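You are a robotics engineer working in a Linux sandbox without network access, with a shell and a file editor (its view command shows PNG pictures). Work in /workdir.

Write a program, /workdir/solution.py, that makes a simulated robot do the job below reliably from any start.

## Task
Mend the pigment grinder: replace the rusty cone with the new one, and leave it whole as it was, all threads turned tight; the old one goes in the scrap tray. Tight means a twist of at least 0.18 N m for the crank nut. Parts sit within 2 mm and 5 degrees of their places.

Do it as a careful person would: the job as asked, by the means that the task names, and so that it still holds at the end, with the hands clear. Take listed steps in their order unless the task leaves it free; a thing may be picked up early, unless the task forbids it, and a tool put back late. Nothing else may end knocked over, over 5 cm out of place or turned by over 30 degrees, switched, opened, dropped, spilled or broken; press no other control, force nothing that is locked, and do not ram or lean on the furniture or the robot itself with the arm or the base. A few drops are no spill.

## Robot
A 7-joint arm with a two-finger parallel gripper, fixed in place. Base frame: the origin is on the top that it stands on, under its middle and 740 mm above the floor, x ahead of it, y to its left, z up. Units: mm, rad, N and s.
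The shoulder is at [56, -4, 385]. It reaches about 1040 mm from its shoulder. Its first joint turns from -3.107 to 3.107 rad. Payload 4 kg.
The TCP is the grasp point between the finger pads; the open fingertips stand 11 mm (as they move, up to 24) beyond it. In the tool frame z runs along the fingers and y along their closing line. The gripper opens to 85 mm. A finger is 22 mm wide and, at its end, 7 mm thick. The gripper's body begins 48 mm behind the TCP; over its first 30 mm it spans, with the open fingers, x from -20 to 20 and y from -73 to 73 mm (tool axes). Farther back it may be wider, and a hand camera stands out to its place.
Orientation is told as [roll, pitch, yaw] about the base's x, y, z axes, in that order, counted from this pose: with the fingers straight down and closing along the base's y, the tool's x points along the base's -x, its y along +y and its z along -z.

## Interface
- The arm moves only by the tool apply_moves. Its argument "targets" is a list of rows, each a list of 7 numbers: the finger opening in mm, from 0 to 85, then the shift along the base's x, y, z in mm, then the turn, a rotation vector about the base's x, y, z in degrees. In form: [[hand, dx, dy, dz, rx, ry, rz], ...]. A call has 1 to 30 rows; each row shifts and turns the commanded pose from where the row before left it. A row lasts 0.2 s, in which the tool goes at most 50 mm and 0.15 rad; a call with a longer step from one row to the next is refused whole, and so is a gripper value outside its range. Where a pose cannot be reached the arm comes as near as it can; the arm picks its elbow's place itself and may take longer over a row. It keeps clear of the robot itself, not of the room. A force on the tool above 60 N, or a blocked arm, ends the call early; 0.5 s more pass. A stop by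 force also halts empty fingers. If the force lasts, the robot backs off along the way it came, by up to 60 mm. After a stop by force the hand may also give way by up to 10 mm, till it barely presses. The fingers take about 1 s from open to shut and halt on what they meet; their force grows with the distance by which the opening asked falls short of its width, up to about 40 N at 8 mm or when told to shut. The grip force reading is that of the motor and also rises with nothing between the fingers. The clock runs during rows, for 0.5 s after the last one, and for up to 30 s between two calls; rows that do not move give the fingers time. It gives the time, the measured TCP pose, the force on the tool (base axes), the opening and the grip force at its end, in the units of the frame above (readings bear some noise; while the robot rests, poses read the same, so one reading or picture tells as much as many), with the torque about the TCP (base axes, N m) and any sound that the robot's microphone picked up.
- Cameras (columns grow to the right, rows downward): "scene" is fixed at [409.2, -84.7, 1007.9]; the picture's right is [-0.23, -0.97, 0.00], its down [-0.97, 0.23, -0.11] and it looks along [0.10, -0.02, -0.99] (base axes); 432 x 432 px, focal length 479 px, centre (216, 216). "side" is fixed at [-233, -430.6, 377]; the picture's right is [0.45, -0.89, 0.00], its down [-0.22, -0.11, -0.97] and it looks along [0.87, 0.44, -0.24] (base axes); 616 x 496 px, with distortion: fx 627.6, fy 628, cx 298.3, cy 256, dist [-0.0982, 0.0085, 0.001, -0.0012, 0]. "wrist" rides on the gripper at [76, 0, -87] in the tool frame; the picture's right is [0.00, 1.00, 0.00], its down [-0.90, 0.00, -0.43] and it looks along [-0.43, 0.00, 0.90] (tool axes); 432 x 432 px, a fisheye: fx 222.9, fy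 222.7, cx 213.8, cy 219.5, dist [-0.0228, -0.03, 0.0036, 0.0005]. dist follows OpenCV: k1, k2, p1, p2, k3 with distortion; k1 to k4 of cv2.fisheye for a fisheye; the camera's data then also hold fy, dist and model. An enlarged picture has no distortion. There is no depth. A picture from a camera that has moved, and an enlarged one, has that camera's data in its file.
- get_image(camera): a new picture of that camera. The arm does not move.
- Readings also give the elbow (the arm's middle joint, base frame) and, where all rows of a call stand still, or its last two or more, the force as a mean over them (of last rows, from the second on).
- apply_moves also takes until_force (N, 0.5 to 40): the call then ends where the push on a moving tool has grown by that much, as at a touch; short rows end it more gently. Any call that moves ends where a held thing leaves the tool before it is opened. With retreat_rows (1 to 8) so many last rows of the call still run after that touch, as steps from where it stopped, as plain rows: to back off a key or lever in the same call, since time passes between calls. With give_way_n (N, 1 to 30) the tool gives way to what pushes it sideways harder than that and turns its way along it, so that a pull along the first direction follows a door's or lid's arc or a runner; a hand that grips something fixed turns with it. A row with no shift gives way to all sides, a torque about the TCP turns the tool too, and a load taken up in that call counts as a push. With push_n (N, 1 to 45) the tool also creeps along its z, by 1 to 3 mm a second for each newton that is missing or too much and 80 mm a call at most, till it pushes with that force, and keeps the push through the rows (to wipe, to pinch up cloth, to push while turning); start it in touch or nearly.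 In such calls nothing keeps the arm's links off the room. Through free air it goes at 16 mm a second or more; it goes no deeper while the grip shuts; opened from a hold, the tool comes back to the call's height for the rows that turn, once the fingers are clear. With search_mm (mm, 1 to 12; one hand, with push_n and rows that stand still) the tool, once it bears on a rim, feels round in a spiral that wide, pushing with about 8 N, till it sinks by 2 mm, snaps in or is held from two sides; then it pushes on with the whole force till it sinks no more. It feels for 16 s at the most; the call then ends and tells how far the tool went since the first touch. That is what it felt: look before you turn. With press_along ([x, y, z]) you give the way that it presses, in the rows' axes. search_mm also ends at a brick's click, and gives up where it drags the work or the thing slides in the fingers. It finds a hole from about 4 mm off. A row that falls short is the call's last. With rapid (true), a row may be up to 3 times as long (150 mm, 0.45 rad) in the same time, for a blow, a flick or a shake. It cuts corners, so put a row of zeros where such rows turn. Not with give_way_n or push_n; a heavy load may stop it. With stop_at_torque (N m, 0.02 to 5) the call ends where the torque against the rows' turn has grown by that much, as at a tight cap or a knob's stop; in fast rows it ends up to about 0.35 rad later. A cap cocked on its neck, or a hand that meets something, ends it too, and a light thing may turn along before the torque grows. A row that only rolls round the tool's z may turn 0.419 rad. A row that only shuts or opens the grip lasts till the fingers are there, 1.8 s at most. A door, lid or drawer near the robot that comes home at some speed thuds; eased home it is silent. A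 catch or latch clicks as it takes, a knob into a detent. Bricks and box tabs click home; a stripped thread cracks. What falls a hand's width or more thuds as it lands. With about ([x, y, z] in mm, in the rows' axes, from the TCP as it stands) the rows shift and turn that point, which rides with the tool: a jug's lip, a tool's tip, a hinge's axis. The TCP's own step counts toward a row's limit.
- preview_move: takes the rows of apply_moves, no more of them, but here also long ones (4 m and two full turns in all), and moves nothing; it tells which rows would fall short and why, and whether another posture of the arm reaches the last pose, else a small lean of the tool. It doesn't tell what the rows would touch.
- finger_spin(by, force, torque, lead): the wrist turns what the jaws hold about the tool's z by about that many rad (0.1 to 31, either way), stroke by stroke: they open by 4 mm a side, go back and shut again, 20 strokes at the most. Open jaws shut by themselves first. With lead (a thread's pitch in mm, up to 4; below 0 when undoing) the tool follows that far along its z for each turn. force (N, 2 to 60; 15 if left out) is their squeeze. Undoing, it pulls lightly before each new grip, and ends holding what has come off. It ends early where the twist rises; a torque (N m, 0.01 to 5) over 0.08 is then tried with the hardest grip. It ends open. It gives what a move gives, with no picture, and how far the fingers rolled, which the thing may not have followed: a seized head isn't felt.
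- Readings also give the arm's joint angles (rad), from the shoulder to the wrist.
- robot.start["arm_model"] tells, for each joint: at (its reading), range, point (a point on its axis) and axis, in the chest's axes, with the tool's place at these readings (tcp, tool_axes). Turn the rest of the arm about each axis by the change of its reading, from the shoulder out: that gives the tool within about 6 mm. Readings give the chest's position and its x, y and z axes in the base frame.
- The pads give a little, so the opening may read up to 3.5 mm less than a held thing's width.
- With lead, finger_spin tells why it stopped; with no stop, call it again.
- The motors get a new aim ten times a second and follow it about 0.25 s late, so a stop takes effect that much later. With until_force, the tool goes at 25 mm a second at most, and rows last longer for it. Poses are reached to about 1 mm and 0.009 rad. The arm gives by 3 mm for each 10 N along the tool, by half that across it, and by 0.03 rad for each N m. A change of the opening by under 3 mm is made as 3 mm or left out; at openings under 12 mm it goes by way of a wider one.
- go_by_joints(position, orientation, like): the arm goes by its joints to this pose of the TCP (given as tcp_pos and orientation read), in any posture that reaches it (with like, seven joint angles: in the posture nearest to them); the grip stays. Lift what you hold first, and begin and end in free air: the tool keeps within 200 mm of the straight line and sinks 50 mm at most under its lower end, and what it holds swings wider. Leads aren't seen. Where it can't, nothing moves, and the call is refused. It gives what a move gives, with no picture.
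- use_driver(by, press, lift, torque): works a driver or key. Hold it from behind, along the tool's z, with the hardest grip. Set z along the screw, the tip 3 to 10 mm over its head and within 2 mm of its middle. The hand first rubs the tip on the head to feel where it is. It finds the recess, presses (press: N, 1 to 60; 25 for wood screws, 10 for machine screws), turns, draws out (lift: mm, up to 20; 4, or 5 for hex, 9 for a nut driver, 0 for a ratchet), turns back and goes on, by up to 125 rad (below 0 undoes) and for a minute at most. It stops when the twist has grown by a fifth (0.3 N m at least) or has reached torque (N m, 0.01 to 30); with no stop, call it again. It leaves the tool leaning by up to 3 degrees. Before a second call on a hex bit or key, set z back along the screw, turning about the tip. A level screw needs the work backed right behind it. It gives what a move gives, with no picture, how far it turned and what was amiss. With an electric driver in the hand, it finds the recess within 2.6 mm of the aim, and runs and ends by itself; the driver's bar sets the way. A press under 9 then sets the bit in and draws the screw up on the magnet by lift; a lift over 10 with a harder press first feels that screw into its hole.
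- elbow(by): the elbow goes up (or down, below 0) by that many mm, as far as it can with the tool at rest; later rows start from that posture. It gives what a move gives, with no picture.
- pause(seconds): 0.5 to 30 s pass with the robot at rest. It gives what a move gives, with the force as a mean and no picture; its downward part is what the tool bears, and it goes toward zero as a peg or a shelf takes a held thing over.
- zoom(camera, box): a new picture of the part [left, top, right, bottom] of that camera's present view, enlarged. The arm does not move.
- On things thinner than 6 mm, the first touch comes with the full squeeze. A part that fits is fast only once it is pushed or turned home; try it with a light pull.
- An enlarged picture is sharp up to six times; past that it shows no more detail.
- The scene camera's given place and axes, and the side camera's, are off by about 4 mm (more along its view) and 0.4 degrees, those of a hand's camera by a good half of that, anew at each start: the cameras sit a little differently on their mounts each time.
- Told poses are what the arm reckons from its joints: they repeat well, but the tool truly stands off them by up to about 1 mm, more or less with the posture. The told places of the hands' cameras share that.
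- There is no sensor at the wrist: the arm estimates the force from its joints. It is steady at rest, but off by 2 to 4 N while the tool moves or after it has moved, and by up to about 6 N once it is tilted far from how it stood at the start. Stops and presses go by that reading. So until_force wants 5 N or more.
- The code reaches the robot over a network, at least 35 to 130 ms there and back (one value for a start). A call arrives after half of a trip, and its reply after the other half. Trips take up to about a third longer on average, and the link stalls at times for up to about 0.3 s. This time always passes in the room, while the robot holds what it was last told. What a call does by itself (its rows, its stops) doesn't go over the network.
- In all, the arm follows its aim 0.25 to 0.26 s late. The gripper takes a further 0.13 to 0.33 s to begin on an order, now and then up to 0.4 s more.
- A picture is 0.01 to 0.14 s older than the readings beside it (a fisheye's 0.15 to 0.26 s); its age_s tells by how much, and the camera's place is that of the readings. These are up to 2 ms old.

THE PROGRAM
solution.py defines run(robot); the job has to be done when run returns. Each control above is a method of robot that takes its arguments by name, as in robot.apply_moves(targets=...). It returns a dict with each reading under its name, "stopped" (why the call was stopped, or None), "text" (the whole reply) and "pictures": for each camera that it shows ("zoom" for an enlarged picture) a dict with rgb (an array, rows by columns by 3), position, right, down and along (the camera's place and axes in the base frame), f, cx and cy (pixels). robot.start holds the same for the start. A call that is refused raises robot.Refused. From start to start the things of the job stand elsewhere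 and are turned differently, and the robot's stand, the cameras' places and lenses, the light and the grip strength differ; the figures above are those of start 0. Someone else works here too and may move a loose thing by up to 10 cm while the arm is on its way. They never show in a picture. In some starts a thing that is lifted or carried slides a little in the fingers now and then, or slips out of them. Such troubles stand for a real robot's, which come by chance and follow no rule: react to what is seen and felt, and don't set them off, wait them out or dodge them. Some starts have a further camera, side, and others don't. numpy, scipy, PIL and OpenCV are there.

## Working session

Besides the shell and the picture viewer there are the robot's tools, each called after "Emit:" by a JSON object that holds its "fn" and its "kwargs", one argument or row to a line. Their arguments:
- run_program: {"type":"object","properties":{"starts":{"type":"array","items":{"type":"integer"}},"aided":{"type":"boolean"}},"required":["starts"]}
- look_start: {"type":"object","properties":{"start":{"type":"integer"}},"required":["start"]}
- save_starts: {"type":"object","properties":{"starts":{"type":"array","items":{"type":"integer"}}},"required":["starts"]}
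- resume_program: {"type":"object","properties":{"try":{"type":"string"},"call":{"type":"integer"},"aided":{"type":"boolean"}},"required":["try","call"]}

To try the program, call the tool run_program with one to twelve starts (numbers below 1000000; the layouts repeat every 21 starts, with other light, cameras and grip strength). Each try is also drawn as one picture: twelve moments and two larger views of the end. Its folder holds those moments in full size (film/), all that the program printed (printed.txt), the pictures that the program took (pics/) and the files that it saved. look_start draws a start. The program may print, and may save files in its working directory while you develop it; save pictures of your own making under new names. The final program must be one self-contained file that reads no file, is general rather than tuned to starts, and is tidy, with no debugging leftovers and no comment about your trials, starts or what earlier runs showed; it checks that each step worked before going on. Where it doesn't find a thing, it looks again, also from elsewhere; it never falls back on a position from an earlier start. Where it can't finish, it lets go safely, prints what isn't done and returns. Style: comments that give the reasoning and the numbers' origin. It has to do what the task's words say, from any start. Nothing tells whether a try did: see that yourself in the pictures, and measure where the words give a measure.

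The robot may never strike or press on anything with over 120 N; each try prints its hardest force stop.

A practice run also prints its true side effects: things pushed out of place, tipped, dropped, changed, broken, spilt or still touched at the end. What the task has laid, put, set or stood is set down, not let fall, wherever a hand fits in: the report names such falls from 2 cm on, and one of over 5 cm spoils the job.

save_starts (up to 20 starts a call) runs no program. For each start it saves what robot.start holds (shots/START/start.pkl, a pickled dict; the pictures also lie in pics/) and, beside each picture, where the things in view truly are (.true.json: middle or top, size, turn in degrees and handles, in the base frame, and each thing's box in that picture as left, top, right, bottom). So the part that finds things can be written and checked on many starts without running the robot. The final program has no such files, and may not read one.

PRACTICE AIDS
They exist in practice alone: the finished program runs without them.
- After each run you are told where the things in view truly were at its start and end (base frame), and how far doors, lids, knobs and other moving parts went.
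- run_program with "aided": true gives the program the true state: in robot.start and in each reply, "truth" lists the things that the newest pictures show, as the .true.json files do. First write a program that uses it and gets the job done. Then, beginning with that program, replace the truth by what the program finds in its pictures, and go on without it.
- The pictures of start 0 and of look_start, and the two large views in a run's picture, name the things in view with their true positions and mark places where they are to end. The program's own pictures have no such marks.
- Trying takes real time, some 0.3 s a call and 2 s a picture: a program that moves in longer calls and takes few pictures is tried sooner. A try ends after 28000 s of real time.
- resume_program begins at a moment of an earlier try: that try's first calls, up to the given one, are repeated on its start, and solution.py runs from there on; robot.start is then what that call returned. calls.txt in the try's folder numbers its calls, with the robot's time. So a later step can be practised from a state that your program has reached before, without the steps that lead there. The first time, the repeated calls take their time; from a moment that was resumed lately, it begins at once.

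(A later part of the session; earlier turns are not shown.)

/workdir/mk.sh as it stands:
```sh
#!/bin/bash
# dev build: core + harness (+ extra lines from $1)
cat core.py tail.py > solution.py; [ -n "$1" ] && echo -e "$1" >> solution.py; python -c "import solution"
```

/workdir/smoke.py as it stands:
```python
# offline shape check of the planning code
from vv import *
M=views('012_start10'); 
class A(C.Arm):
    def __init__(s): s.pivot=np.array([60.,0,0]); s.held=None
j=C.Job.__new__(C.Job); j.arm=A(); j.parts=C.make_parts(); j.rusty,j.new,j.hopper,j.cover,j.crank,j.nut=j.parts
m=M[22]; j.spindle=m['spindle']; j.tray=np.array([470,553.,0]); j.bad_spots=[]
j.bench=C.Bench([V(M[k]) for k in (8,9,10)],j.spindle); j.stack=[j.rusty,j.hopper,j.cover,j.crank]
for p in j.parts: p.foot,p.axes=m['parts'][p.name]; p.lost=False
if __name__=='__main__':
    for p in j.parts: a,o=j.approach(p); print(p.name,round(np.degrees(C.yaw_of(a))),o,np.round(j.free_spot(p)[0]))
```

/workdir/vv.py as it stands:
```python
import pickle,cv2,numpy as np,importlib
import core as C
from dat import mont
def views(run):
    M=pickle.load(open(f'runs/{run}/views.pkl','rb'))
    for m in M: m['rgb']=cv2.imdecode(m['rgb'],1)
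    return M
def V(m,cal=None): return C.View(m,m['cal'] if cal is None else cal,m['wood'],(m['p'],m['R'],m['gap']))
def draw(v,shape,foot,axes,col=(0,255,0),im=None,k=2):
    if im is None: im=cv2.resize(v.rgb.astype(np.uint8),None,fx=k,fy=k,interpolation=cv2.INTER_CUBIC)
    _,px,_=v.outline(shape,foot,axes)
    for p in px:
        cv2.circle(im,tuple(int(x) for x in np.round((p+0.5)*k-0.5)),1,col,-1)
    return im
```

```bash
cd /workdir && sed -n 760,1400p core.py
```

```text
        for place in self.search_places(self.spindle if self.tray is None else self.tray):
            self.tray = blue_tray(self.look_down(place, 260), place, 250)
            if self.tray is not None:
                return
        raise Failure('the scrap tray is nowhere to be seen')

    def lose(self, part):
        part.lost = True
        if part in self.stack:
            self.stack.remove(part)

    def find_on_spindle(self, part):
        """What falls over the spindle mostly slides down it, though not always all the way."""
        arm = self.arm
        self.travel(self.spindle + UP * 220, tool_axes(arm.azimuth(self.spindle)))
        view = arm.look(self.spindle + 110 * UP, 85)
        feet = self.spindle + np.arange(part.seat, SPINDLE_TOP + 1)[:, None] * UP
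        part.foot, part.axes = feet[view.match(part.round, feet, UPRIGHT, 1.0).argmax()], UPRIGHT
        if part.lever is not None:
            part.axes = best_yaw(view, part.lever, part.foot, np.arange(0, 2 * np.pi, 0.03))
        if not self.measure(part) or length((part.foot - self.spindle) * FLAT) > 8:
            return False
        part.level = part.seat if part.foot[2] < part.seat + 3 else part.foot[2]
        part.lost = False
        self.stack.append(part)
        return True

    def find(self, part):
        """Look for a part where it was last, then all over the bench."""
        arm = self.arm
        first = arm.aim * FLAT if part.foot is None else part.foot * FLAT
        if part.foot is not None and length(first - self.spindle) < 100 and self.find_on_spindle(part):
            return
        for height in (SURVEY_HEIGHT, SURVEY_HEIGHT + 40):
            for place in self.search_places(first):
                view = self.look_down(place, 150, height)
                for foot, axes in candidates(view, part, place + 3 * UP, 135)[:2]:
                    others = [p for p in self.parts if p is not part and not p.lost]
                    if self.bench.inset(foot) > -5 and all(length(p.foot - foot) > 20 for p in others):
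                        part.foot, part.axes = foot, axes
                        if self.measure(part):
                            part.lost = False
                            return
        raise Failure(f'the {part.name} is nowhere to be seen standing')

    def measure(self, part):
        """Height and tilt from two close pictures: a part may stand on the board, or its edge."""
        arm, views = self.arm, []
        axes = tool_axes(arm.azimuth(part.foot), arm.lean(part.foot))
        for side in (-35, 35):
            place = part.foot - axes[:, 2] * 130 + axes[:, 1] * side
            if length((place - self.spindle) * FLAT) < 170:
                place[2] = max(place[2], TRAVEL_HEIGHT)
            if views:
                arm.move(place, settle=True)
            else:
                self.travel(place, axes)
            views.append(arm.look(part.middle(), part.extent() + 8))
        sight = (views[0].origin - part.foot) / (views[0].origin - part.foot)[2]
        foot = best_place(views[0], part.shape, part.foot, part.axes, 10)
        feet = foot + np.arange(-12, 12, 0.5)[:, None] * sight  # all look alike in the first picture
        foot = feet[views[1].match(part.shape, feet, part.axes, 0.6).argmax()]
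        yaw = 0.05 * (part.lever is not None)
        foot, axes = refine(views, part.shape, foot, part.axes, 4, 0.15, yaw)
        foot, axes = foot + (axes[:, 2] - UP) * part.mouth, turn(UP * yaw_of(axes))
        upright = refine(views, part.shape, foot, axes, 4, 0, yaw)
        leaning = best_tilt(views, part, foot, axes, grid(np.zeros(3), 0.5, 0.04).reshape(-1, 3))
        for _ in range(2):
            leaning = refine(views, part.shape, *leaning, 4, 0.15, yaw)
        scores = np.array([[view.match(part.shape, *pose)[0] for view in views]
                           for pose in (upright, leaning)])
        leans = scores[1].mean() > scores[0].mean() + 0.04  # more freedom always gains a little
        part.foot, part.axes = leaning if leans else upright
        return (scores[int(leans)].min() > GOOD_MATCH
                and any(has_colour(view, part, part.foot, part.axes) for view in views))

    def sight(self, part, half=8):
        """Measure anew a part that is in view. Tells whether it is about where it was."""
        view = self.arm.look(part.middle(), part.extent() + half / 2)
        foot, axes = best_place(view, part.round, part.foot, part.axes, half), part.axes
        if part.lever is None:
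            foot, axes = refine([view], part.shape, foot, axes)
        else:
            axes = best_yaw(view, part.lever, foot, yaw_of(axes) + np.arange(-0.4, 0.4, 0.02))
            foot, axes = refine([view], part.shape, foot, axes, yaw=0.05)
        if view.match(part.shape, foot, axes, 0.3)[0] < GOOD_MATCH - 0.2:  # black on black is faint
            return False
        part.foot, part.axes = foot, axes
        return True

    def sight_held(self):
        """Measure how the part sits in the hand: it may have slid or turned on the way."""
        arm, part = self.arm, self.arm.held
        part.foot, part.axes = arm.carried()
        view = arm.look(part.middle(), part.extent() + 4)
        yaw = 0.05 * (part.lever is not None)
        foot = best_place(view, part.shape, part.foot, part.axes, 8)
        foot, axes = refine([view], part.shape, foot, part.axes, 0, 0.02, yaw)
        if length(foot - part.foot) > 1.2 or view.match(part.shape, foot, axes, 0.3)[0] < GOOD_MATCH:
            feet = [best_place(view, part.round, part.foot - UP * drop, part.axes, 8)
                    for drop in (-3, 0, 3, 6, 9)]
            foot = feet[view.match(part.round, feet, part.axes, 0.4).argmax()]
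            # Between flat pads it can turn only about their closing line.
            tilts = np.arange(-0.6, 0.6, 0.02)[:, None] * arm.axes[:, 1]
            foot, axes = best_tilt([view], part, foot, part.axes, tilts)
            for _ in range(2):
                foot, axes = refine([view], part.shape, foot, axes, 5, 0.1, yaw)
        if view.match(part.shape, foot, axes, 0.3)[0] > GOOD_MATCH - 0.15:
            part.foot, part.axes = foot, axes
            arm.hold(part)

    # ----- room for the hand

    def gap_to_things(self, points, ignore):
        """Level distance to the nearest thing known to stand on the bench."""
        discs = [(self.spindle, 72), (self.tray, 76)]
        for part in self.parts:
            if part is not ignore and part not in self.stack and not part.lost:
                # The new cone has its board, 80 mm square, under or beside it.
                discs.append((part.foot, 70 if part is self.new else part.radius))
                if part.lever is not None:
                    discs += [(part.foot + part.axes[:, 0] * x, 12) for x in (KNOB / 2, KNOB)]
        return np.min([length((points - at) * FLAT) - radius for at, radius in discs], 0)

    def room(self, part, feet, heading, opening):
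        """The least gap that the open hand keeps to anything, round this part at these places."""
        ahead, side = way(heading), way(heading + np.pi / 2)
        tall = [(self.spindle, 34)]
        if self.crank in self.stack:
            tall.append((self.spindle + self.crank.axes[:, 0] * KNOB, 12))
        # Discs that cover the gripper's body and the camera; only tall things reach up to them.
        upper = [(feet + ahead * x + side * y, size)
                 for x, y, size in ((0, 0, 62), (0, 50, 28), (0, -50, 28), (75, 0, 45))]
        gaps = [length((disc - at) * FLAT) - size - radius for disc, size in upper for at, radius in tall]
        gaps += [self.bench.inset(disc) + 55 - size for disc, size in upper]  # the leaflet leans back
        for finger in feet + side * (opening / 2 + 4), feet - side * (opening / 2 + 4):
            gaps += [self.gap_to_things(finger, part) - 12, self.bench.inset(finger) - 8]
        return np.min(gaps, 0)

    def free_spot(self, part):
        """The foot and heading at which to lay a part: roomy first, then near the grinder."""
        arm, bench = self.arm, self.bench
        feet = bench.cells[::2, ::2].reshape(-1, 3)
        feet = feet[(bench.clearance(feet) > part.radius) & (arm.radius(feet) > WRIST_REACH[0] + 15)
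                    & (arm.radius(feet) < WRIST_REACH[1] - 15)]
        # The way there must not lead over the leaflet.
        between = self.spindle + np.linspace(0.3, 1, 8)[:, None, None] * (feet - self.spindle)
        feet = feet[bench.inset(between).min(0) > part.radius]
        heading = arm.azimuth(feet)
        ends = [feet] if part.lever is None else [feet + way(heading) * x for x in (0, KNOB / 2, KNOB)]
        gaps = [self.room(part, feet, heading, part.opening)]
        for end in ends:
            gaps += [bench.clearance(end) - part.radius, self.gap_to_things(end, part) - part.radius]
        gaps = np.min(gaps + [length(feet - spot) - 40 for spot in self.bad_spots], 0)
        if not len(feet) or gaps.max() < 3:
            raise Failure(f'there is no room on the bench for the {part.name}')
        best = (np.minimum(gaps, 30) - 0.03 * length(feet - self.spindle)).argmax()
        return feet[best], heading[best]

    def approach(self, part):
        """The tool's axes and opening for taking a part: along its axis, turned to where there is
        room, and with the fingers less wide where there is little."""
        arm = self.arm
        azimuth = arm.azimuth(part.foot)
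        tilt = arm.lean(part.foot, tilt_of(part.axes[:, 2]))
        if part.lever is not None:  # the fingers go on either side of the crank's arm
            swings = wrap(yaw_of(part.axes) - azimuth + np.array([0, np.pi]))
        elif part in self.stack or length(tilt - tilt_of(part.axes[:, 2])) > 0.03:
            swings = np.zeros(1)  # flat pads allow a lean only about their closing line
        else:
            swings = np.arange(-2.5, 2.6, 0.25)
        for opening in part.opening, part.width + 9:
            gaps = np.minimum(self.room(part, part.foot, azimuth + swings, opening), 15)
            if part in self.stack or gaps.max() > 0:
                break
        best = (gaps * (part not in self.stack) - 2 * abs(swings)).argmax()
        return tool_axes(azimuth + swings[best], tilt), opening

    # ----- handling

    def pick(self, part):
        """Take a part, looking again at each stage of the way down: it may have been moved."""
        arm = self.arm
        if arm.held is part:
            return
        if part.lost:
            self.find(part)
        if part in self.stack:
            self.hover_over_grinder()
        axes, opening = self.approach(part)
        arm.opening = opening

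        def grip_point():
            return part.foot + part.axes[:, 2] * part.pinch - axes[:, 2] * PAD_END

        clear = part.top - part.pinch + 5  # from here up the fingertips are over the part
        for stage, lift in enumerate((clear + 35, clear + 6, 0)):
            was = part.foot
            place = grip_point() - axes[:, 2] * lift
            if stage == 0:
                self.travel(place, axes)
                arrived = True
            else:
                arrived = arm.move(place, step=5, settle=True, until_force=12)
            seen = self.sight(part)
            if not seen or (stage and length(part.foot - was) > 3) or not arrived:
                if not seen:
                    self.lose(part)
                arm.move(arm.aim - axes[:, 2] * 30)
                raise Mishap(f"the {part.name} isn't where it was")
        arm.fingers(part.width - 12)  # 8 mm short of the width gives the full squeeze
        if abs(arm.gap - part.width + 1) > 3:
            arm.fingers(opening)
            self.lose(part)
            raise Mishap(f"the fingers didn't close on the {part.name}")
        self.take_up(part)

    def take_up(self, part):
        """Measure the gripped part while its height is still known, and lift it clear."""
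        arm = self.arm
        self.sight(part, 3)
        arm.hold(part)
        if part in self.stack:
            self.stack.remove(part)
            over = part.foot * FLAT + UP * (SPINDLE_TOP + 6)
            if not arm.carry(over, step=5, until_force=25):
                raise Mishap(f'the {part.name} sticks on the spindle')
        self.rise()

    def hover_over_grinder(self):
        """Measure the spindle's place from close by, in the posture that will work on it."""
        arm = self.arm
        heading = arm.azimuth(self.spindle)
        height = TRAVEL_HEIGHT + (arm.held.top if arm.held else 0)
        self.travel(self.spindle - way(heading) * 40 + UP * height, tool_axes(heading))
        if not self.sight_grinder(arm.look(self.spindle + 105 * UP, 55)):
            self.follow_grinder()

    def follow_grinder(self):
        """Find the grinder anew. If it has been turned, the parts' directions turn with it."""
        self.find_grinder([self.spindle] + list(self.search_places(self.spindle)))
        view = self.look_down(self.spindle + 30 * UP, 100, 260)
        axes = self.sight_base(view, yaw_of(self.base_axes) + np.arange(-0.78, 0.78, 0.02))
        change = axes @ self.base_axes.T
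        if abs(yaw_of(change)) > 0.05:  # less is the error of measuring
            self.base_axes = axes
            for part in self.parts:
                part.home += yaw_of(change)
                part.axes = change @ part.axes if part in self.stack else part.axes
        raise Mishap("the grinder isn't where it was")

    def upright_axes(self, heading):
        """The tool's axes at about this heading with which the held part is upright."""
        axes = tool_axes(heading)
        return turn(-tilt_of(axes @ self.arm.grasp[1][:, 2])) @ axes

    def lower(self, foot):
        """Lower the held part till it bears, and tell how far above this place that is."""
        arm = self.arm
        for force in (TOUCH, TOUCH + 3):  # the first stop may be no more than a wrong reading
            touched = not arm.carry(foot - 7 * UP, step=2.5, until_force=force)
            above = arm.carried()[0][2] - foot[2]
            if above < 1.5:
                break
        return above if touched else -np.inf

    def release(self):
        arm, part = self.arm, self.arm.held
        part.foot, part.axes = arm.carried()
        arm.held = None
        arm.fingers(part.opening)
        arm.move(arm.aim - arm.aim_axes[:, 2] * 50, settle=True)

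    def set_down(self, foot, axes):
        """Set the held part down on a level surface and check that it stands there."""
        arm, part = self.arm, self.arm.held
        self.rise()
        arm.carry(foot * FLAT + UP * CARRY_HEIGHT, axes)
        arm.carry(foot + 30 * UP, settle=True)
        self.sight_held()
        arm.carry(foot + 10 * UP)
        if abs(self.lower(foot)) > 5:
            self.bad_spots.append(foot)
            raise Mishap(f"the {part.name} didn't come to bear where it should")
        self.release()
        part.foot, part.axes = part.foot * FLAT + UP * foot[2], turn(UP * yaw_of(part.axes))
        part.lost = not self.sight(part)

    def park(self, part):
        if part is self.nut and part in self.stack:
            self.unscrew()
        self.pick(part)
        foot, heading = self.free_spot(part)
        if part.lever is not None:
            heading += wrap(2 * (yaw_of(self.arm.axes) - yaw_of(self.arm.carried()[1]))) / 2
        self.set_down(foot, self.upright_axes(heading))

    def scrap(self):
        arm = self.arm
        self.pick(self.rusty)
        tray = blue_tray(self.look_down(self.tray - way(arm.azimuth(self.tray)) * 10, 170, 230), self.tray, 160)
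        if tray is None:
            self.find_tray()
        else:
            self.tray = tray
        floor = self.tray + 4 * UP
        self.set_down(floor, tool_axes(arm.azimuth(floor), arm.lean(floor)))
        if not self.rusty.lost:
            view = arm.look(self.rusty.middle(), 60)
            if within(view.colours(self.rusty.foot + rim(0, 27)[:, :3]), BLUE).mean() > 0.4:
                return
        raise Mishap("the rusty cone isn't in the tray")

    def bring_over_spindle(self, heading=None):
        """Hold the part upright 5 mm over the spindle: at this heading, or as it used to point."""
        arm = self.arm

        def axes():
            home = arm.held.home + yaw_of(arm.axes) - yaw_of(arm.carried()[1])
            return self.upright_axes(home if heading is None else heading)

        self.rise()
        arm.carry(self.spindle + UP * CARRY_HEIGHT, axes(), settle=True)
        # The part hides the tip from here, but enough shows to tell that the grinder has stayed.
        view = arm.look(self.spindle + 40 * UP, 90)
        shape = np.vstack([BASE, self.stack_shape()])
        if length(best_place(view, shape, self.spindle, self.base_axes, 15) - self.spindle) > 3:
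            self.follow_grinder()
        self.sight_held()
        arm.carry(self.spindle + UP * (SPINDLE_TOP + 10), axes(), step=8)
        arm.carry(self.spindle + UP * (SPINDLE_TOP + 5), settle=True)

    def push_past(self, height):
        """Lower the held part to this height; if it bears on a rim, feel round for the way in."""
        arm = self.arm
        if not arm.carry(self.spindle + UP * height, step=2.5, until_force=TOUCH):
            if arm.carried()[0][2] > height + 1.5:
                arm.follow([(arm.aim, arm.aim_axes)] * 3, push_n=10, search_mm=4, press_along=[0, 0, -1])
        if arm.carried()[0][2] > height + 2:
            raise Mishap(f"the {arm.held.name} won't go on")

    def fit(self, part):
        arm = self.arm
        if part.lost:
            self.find(part)
        self.hover_over_grinder()
        self.pick(part)
        # Only the crank's direction shows, and the new cone never had one.
        self.bring_over_spindle(None if part is self.crank else arm.azimuth(self.spindle))
        if part is self.hopper:  # it clears the spindle and the cone, but its recess by 1.5 mm
            arm.carry(self.spindle + UP * (part.seat + 14), step=5, settle=True, until_force=10)
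            self.push_past(part.seat + 2)
        else:
            self.push_past(SPINDLE_TOP - 7)
        foot = arm.carried()[0] * FLAT + UP * part.seat
        if arm.carried()[0][2] > part.seat + 8:
            arm.carry(foot + 6 * UP, step=5, until_force=12)
        if abs(self.lower(foot)) > 3:
            raise Mishap(f"the {part.name} doesn't reach its seat")
        self.release()
        self.stack.append(part)
        part.level = part.seat
        part.foot, part.axes = self.spindle + UP * part.seat, turn(UP * yaw_of(part.axes))
        if not self.sight(part) or length((part.foot - self.spindle) * FLAT) > 2.5:
            self.lose(part)
            raise Mishap(f"the {part.name} doesn't sit in its place")
        if part is self.crank and abs(wrap(yaw_of(part.axes) - part.home)) > 0.045:  # half of 5 degrees
            raise Mishap('the crank points another way than it did')

    # ----- the thread

    def turn_nut(self, sense):
        """One stroke, with the wrist wound up for it first: 1 undoes and -1 screws down."""
        arm, nut = self.arm, self.nut
        arm.fingers(nut.width + 8)
        heading = arm.azimuth(self.spindle)
        wound = wrap(yaw_of(arm.aim_axes) - heading)
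        arm.move(self.spindle + UP * (nut.level + nut.pinch + PAD_END), tool_axes(heading + wound))
        if abs(sense * STROKE / 2 + wound) > 0.01:
            arm.roll(-sense * STROKE / 2 - wound, self.spindle)
        arm.fingers(nut.width - 12)
        if abs(arm.gap - nut.width + 1) > 3:
            arm.fingers(nut.opening)
            raise Mishap("the fingers didn't close on the nut")
        arm.roll(sense * STROKE, self.spindle, sense * RISE)
        nut.level = np.clip(nut.level + sense * RISE, nut.seat, NUT_FREE)

    def nut_is_loose(self):
        """Pull by 3 mm. A thread that holds bends the arm by that much with under 10 N."""
        arm = self.arm
        start, before = arm.aim, arm.position[2]
        arm.move(start + 3 * UP)
        loose = arm.position[2] - before > 1.6
        if not loose:
            arm.move(start)
        return loose

    def reach_for_nut(self, sense):
        arm, nut = self.arm, self.nut
        arm.opening = nut.opening
        heading = arm.azimuth(self.spindle) - sense * STROKE / 2
        self.travel(self.spindle + UP * 180, tool_axes(heading))
        was = self.spindle
        if not self.sight_grinder(arm.look(self.spindle + 120 * UP, 50)):
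            self.follow_grinder()
        if length(self.spindle - was) < 1.5:  # the place from five sides beats that from one
            self.spindle = was
        arm.move(self.spindle + UP * (nut.level + nut.pinch + PAD_END), step=5, until_force=12)

    def unscrew(self):
        arm, nut = self.arm, self.nut
        self.reach_for_nut(1)
        for _ in range(16):  # the thread is 8 mm long, which takes ten
            self.turn_nut(1)
            if nut.level > NUT_FREE - 2 and self.nut_is_loose():
                nut.foot = arm.position - UP * (nut.pinch + PAD_END)
                return self.take_up(nut)
        arm.fingers(nut.opening)
        raise Failure("the nut won't come off")

    def start_thread(self):
        arm, nut = self.arm, self.nut
        self.hover_over_grinder()
        self.pick(nut)
        self.bring_over_spindle(arm.azimuth(self.spindle) + STROKE / 2)
        touched = not arm.carry(self.spindle + UP * (NUT_FREE - 4), step=1.5, until_force=6)
        if not touched or abs(arm.carried()[0][2] - NUT_FREE) > 3:
            raise Mishap("the nut doesn't sit on the spindle's tip")
        arm.move(arm.aim - 1.5 * UP)  # 5 N to make the thread catch
        arm.roll(-STROKE, arm.carried()[0], -RISE)
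        arm.move(arm.position + UP)
        if self.nut_is_loose():
            raise Mishap("the nut's thread didn't catch")
        arm.held, nut.level = None, NUT_FREE - RISE / 2
        self.stack.append(nut)

    def screw_on(self):
        arm, nut = self.arm, self.nut
        if nut.lost:
            self.find(nut)
        if nut in self.stack and nut.level < NUT_FREE:
            self.reach_for_nut(-1)
        else:
            self.start_thread()
        while nut.level > nut.seat + RISE:
            self.turn_nut(-1)
        # One stop may be a wrong reading, so it has to come twice more on the spot. Weak
        # fingers slip before the full torque, and get a smaller margin.
        stops = 0
        for torque in [TIGHT] * 6 + [0.8 * TIGHT] * 6:
            turned, stopped = arm.tighten(2 * np.pi, PITCH, torque)
            stops = stopped * (stops + 1 if turned < 0.4 else 1)
            if stops == 3:
                break
        else:
            raise Failure("the nut doesn't get tight")
        nut.level = nut.seat
        arm.fingers(nut.opening)
        self.rise()
        self.inspect()

    def inspect(self):
        """A nut that is tight but stands high has caught askew, and has to come off again."""
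        nut = self.nut
        nut.foot, nut.axes = self.spindle + UP * nut.seat, UPRIGHT
        if not self.measure(nut):
            raise Mishap("the nut can't be made out")
        if nut.foot[2] > nut.seat + 3:
            nut.level = min(nut.foot[2], NUT_FREE)
            self.unscrew()
            raise Mishap("the nut got tight before it was down")

    def clear_away(self):
        """Leave nothing in the hand, and the hand well clear of the work."""
        part = self.arm.held
        try:
            if part is not None:
                foot, heading = self.free_spot(part)
                self.set_down(foot, self.upright_axes(heading))
        except (Mishap, Failure):
            if self.arm.held:
                self.lower(self.arm.carried()[0] * FLAT)
                self.release()
        if self.arm.opening < 30:
            self.arm.fingers(50)
        self.rise(280)


def run(robot):
    job = Job(robot)
    steps = job.steps()
    try:
        while steps:
            job.attempt(steps[0][1])
            steps.pop(0)
    except (Failure, robot.Refused) as reason:
        print(f'Stopped: {reason}. Not done: {"; ".join(name for name, _ in steps)}.')
    job.clear_away()
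```

```bash
cd /workdir && cat tail.py && cat lg.sh && python smoke.py && ./mk.sh && tail -5 solution.py
```

```text
# ======================================================================= DEV HARNESS
import pickle as _pk, sys as _sys, traceback as _tb, time as _time
_LOG=[]; _META=[]; _T={}; _S={'depth':0,'job':None,'clock':0,'last':{}}
_N={'rusty cone':'rusty cone','new cone':'new cone','hopper':'grinder hopper','cover':'hopper cover','crank':'grinder crank','nut':'crank nut'}
def _f(x):
    if isinstance(x,np.ndarray):
        if x.shape==(3,3): return 'R(%.1f,%.1f,y%.1f)'%(*np.degrees(tilt_of(x[:,2]*np.sign(x[2,2]))[:2]),np.degrees(yaw_of(x)))
        return '['+' '.join('%.1f'%v for v in x.ravel()[:9])+']'
    if isinstance(x,(list,tuple)): return '('+' '.join(_f(v) for v in x[:9])+')'
    if isinstance(x,Part): return x.name
    if isinstance(x,(float,np.floating)): return '%.2f'%x
    if isinstance(x,View): return 'v%d'%getattr(x,'n',-1)
    return str(x)[:160]
def _log(*a): _LOG.append('%5.0f '%_S['clock']+' '*_S['depth']+' '.join(_f(x) for x in a))
def _true(p):
    t=_T.get(_N[p.name])
    if not t: return None
    c=np.array(t['centre']); c[2]=t['foot_top_z'][0] if t['tilt']<8 else c[2]-p.top/2
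    if p.name=='crank': c-=29.3*way(np.radians(t['yaw']))
    return c
def _err(p):
    c=_true(p)
    if c is None or p.foot is None: return ''
    t=_T[_N[p.name]]; return 'err'+_f(p.foot-c)+' ttilt %s tyaw %s'%(t['tilt'],t['yaw'])
class _Robot:
    def __init__(s,r): s._r=r; s.start=r.start; s.Refused=r.Refused; s._n=0; s._note(r.start)
    def _note(s,rep):
        _S['clock']=rep.get('clock',_S['clock']) or _S['clock']
        for t in rep.get('truth',[]):
            o=_T.get(t['name']); _T[t['name']]=t; j=_S['job']; held=j and j.arm.held and _N[j.arm.held.name]
            if o and 'centre' in t and t['name']!=held and not (j and j.arm.gap<29 and t['name']=='crank nut') and t['name'] in list(_N.values())+['pigment grinder','spares board','letter r block','scrap tray','grinder leaflet'] and length(np.subtract(o['centre'],t['centre']))>2.5 and not (t['name']=='crank nut' and length(np.subtract(o['centre'],t['centre']))<4):
                _log('!! MOVED',t['name'],o['centre'],o.get('yaw'),'->',t['centre'],t.get('yaw'),t.get('tilt'))
        extra=[l for l in rep['text'].split('\n') if l.strip() and not l.startswith(('clock','tcp_pos','orientation','force','mean force','wrist_t','finger_gap','grip_f','joint','elbow','chest')) and 'changed by as much' not in l]
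        return extra
    def __getattr__(s,name):
        def call(**k):
            rep=getattr(s._r,name)(**k); s._n+=1; extra=s._note(rep)
            if name=='zoom': _S['pic']=rep['pictures']['zoom']
            elif name=='pause': _log('.pause',rep['wrist_torque'][2],rep['force'])
            else:
                o={a:b for a,b in k.items() if a!='targets'}
                if o or [e for e in extra if 'stops so far' not in e] or VERBOSE: _log('.c%d'%s._n,len(k.get('targets',[])),' '.join(f'{a[:7]}={b}' for a,b in o.items()),rep['tcp_pos'],'F',rep['force'],'tz',rep['wrist_torque'][2],'gap',rep['finger_gap'],' | '.join(e[:110] for e in extra if 'stops so far' not in e).replace('; the commanded pose is now the measured one',''))
            return rep
        return call
VERBOSE=False
def _wrap(cls,name,after=None,before=False):
    fn=getattr(cls,name)
    def w(self,*a,**k):
        if before: _log('>',name,*a); _S['depth']+=1
        try: r=fn(self,*a,**k)
        except (Mishap,Failure) as e:
            if not getattr(e,'told',0): e.told=1; _log('!! '+type(e).__name__,e)
            raise
        finally:
            if before: _S['depth']-=1
        if after: _log(name,*after(self,a,r))
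        return r
    setattr(cls,name,w)
_look=Arm.look
def _look2(self,point,radius):
    v=_look(self,point,radius); v.n=len(_META); j=_S['job']; fr=_sys._getframe(1); tag=[]
    while fr and len(tag)<2:
        if fr.f_code.co_name not in ('w','look_down','<listcomp>'): tag.append(fr.f_code.co_name)
        fr=fr.f_back
    pic=_S['pic']
    _META.append(dict(pic,rgb=cv2.imencode('.png',pic['rgb'])[1],tag='.'.join(tag),p=self.position,R=self.axes,gap=self.gap,truth=dict(_T),held=self.held and self.held.name,cal=self.correction,wood=v.wood,point=point,
        parts={p.name:(p.foot,p.axes) for p in j.parts},spindle=j.spindle,stack=[p.name for p in j.stack],clock=_S['clock']))
    _S['view']=v; return v
Arm.look=_look2
def _sc(p): return _S['view'],_S['view'].match(p.shape,p.foot,p.axes,0.3)[0]
def _gerr(j): return 'err'+_f((j.spindle-_T['pigment grinder']['centre'])*FLAT) if 'pigment grinder' in _T else ''
for _n in ('survey','park','scrap','fit','screw_on','unscrew','start_thread','find','find_tray','find_grinder','clear_away','find_on_spindle','follow_grinder'): _wrap(Job,_n,before=True)
_wrap(Job,'sight',lambda j,a,r:(a[0],r,*_sc(a[0]),a[0].foot,a[0].axes,_err(a[0])))
_wrap(Job,'measure',lambda j,a,r:(a[0],r,*_sc(a[0]),a[0].foot,a[0].axes,_err(a[0])))
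_wrap(Job,'sight_held',lambda j,a,r:(j.arm.held,*_sc(j.arm.held),'grasp',j.arm.grasp[0],j.arm.held.axes,_err(j.arm.held)))
_wrap(Job,'sight_grinder',lambda j,a,r:(r,a[0],a[0].match(j.stack_shape(),j.spindle,UPRIGHT,0.4)[0],a[0].match(SPINDLE_TIP,j.spindle,UPRIGHT)[0],j.spindle,_gerr(j)))
_wrap(Job,'sight_base',lambda j,a,r:(r,_T.get('pigment grinder',{}).get('yaw')))
_wrap(Job,'calibrate',lambda j,a,r:(_S.setdefault('first',[_T.get(n,{}).get('yaw') for n in ('crank nut','grinder crank','pigment grinder')]),j.arm.correction[:3],np.degrees(j.arm.correction[3:])*10,j.spindle,_gerr(j)))
_wrap(Job,'free_spot',lambda j,a,r:(a[0],r))
_wrap(Job,'lower',lambda j,a,r:(r,))
_wrap(Job,'nut_is_loose',lambda j,a,r:(r,j.arm.position,_T.get('crank nut',{}).get('foot_top_z')))
_wrap(Arm,'hold',lambda s,a,r:(a[0],s.grasp[0],'gap',s.gap))
_wrap(Arm,'tighten',lambda s,a,r:(r,[(_T.get(n,{}).get('foot_top_z',[0])[0],_T.get(n,{}).get('yaw')) for n in ('crank nut','grinder crank','pigment grinder')],_S.get('first')))
_init=Job.__init__
def _init2(self,robot): _init(self,robot); _S['job']=self
Job.__init__=_init2
_run=run
def run(robot):
    t=_time.process_time()
    try: _run(_Robot(robot))
    except Exception: _LOG.append(_tb.format_exc()); print(_LOG[-1][-200:])
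    finally:
        j=_S['job']; _log('END cpu',_time.process_time()-t,'tray',j.tray,'crank angle',np.degrees(j.crank.home),{n:(_T[n]['centre'],_T[n]['yaw'],_T[n]['tilt']) for n in ('pigment grinder','grinder crank') if n in _T})
        open('log.txt','w').write('\n'.join(_LOG)+'\n'); _pk.dump(_META,open('views.pkl','wb'))
        print('mishaps:',[l.split('!!')[1][:60] for l in _LOG if '!!' in l][:6])
#!/bin/bash
# compact log; usage lg.sh dir [from-regex] [lines] [exclude-regex]
sed 's/until_f=/uf/; s/\.00\b//g; s/\(\.[0-9]\)0\b/\1/g; s/  */ /g; s/stop_at=/st/; s/the commanded pose is now the measured one//' $1/log.txt | awk "/${2:-.}/,0" | grep -Ev "${4:-\.pause|uf12}" | head -${3:-60} | cut -c1-190
rusty cone 54 46 [433. 414.   0.]
new cone 75 46 [433. 414.   0.]
hopper 54 80 [445. 396.   0.]
cover 54 46 [445. 396.   0.]
crank 90 46 [445. 384.   0.]
nut 57 37 [433. 414.   0.]
    except Exception: _LOG.append(_tb.format_exc()); print(_LOG[-1][-200:])
    finally:
        j=_S['job']; _log('END cpu',_time.process_time()-t,'tray',j.tray,'crank angle',np.degrees(j.crank.home),{n:(_T[n]['centre'],_T[n]['yaw'],_T[n]['tilt']) for n in ('pigment grinder','grinder crank') if n in _T})
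        open('log.txt','w').write('\n'.join(_LOG)+'\n'); _pk.dump(_META,open('views.pkl','wb'))
        print('mishaps:',[l.split('!!')[1][:60] for l in _LOG if '!!' in l][:6])
```

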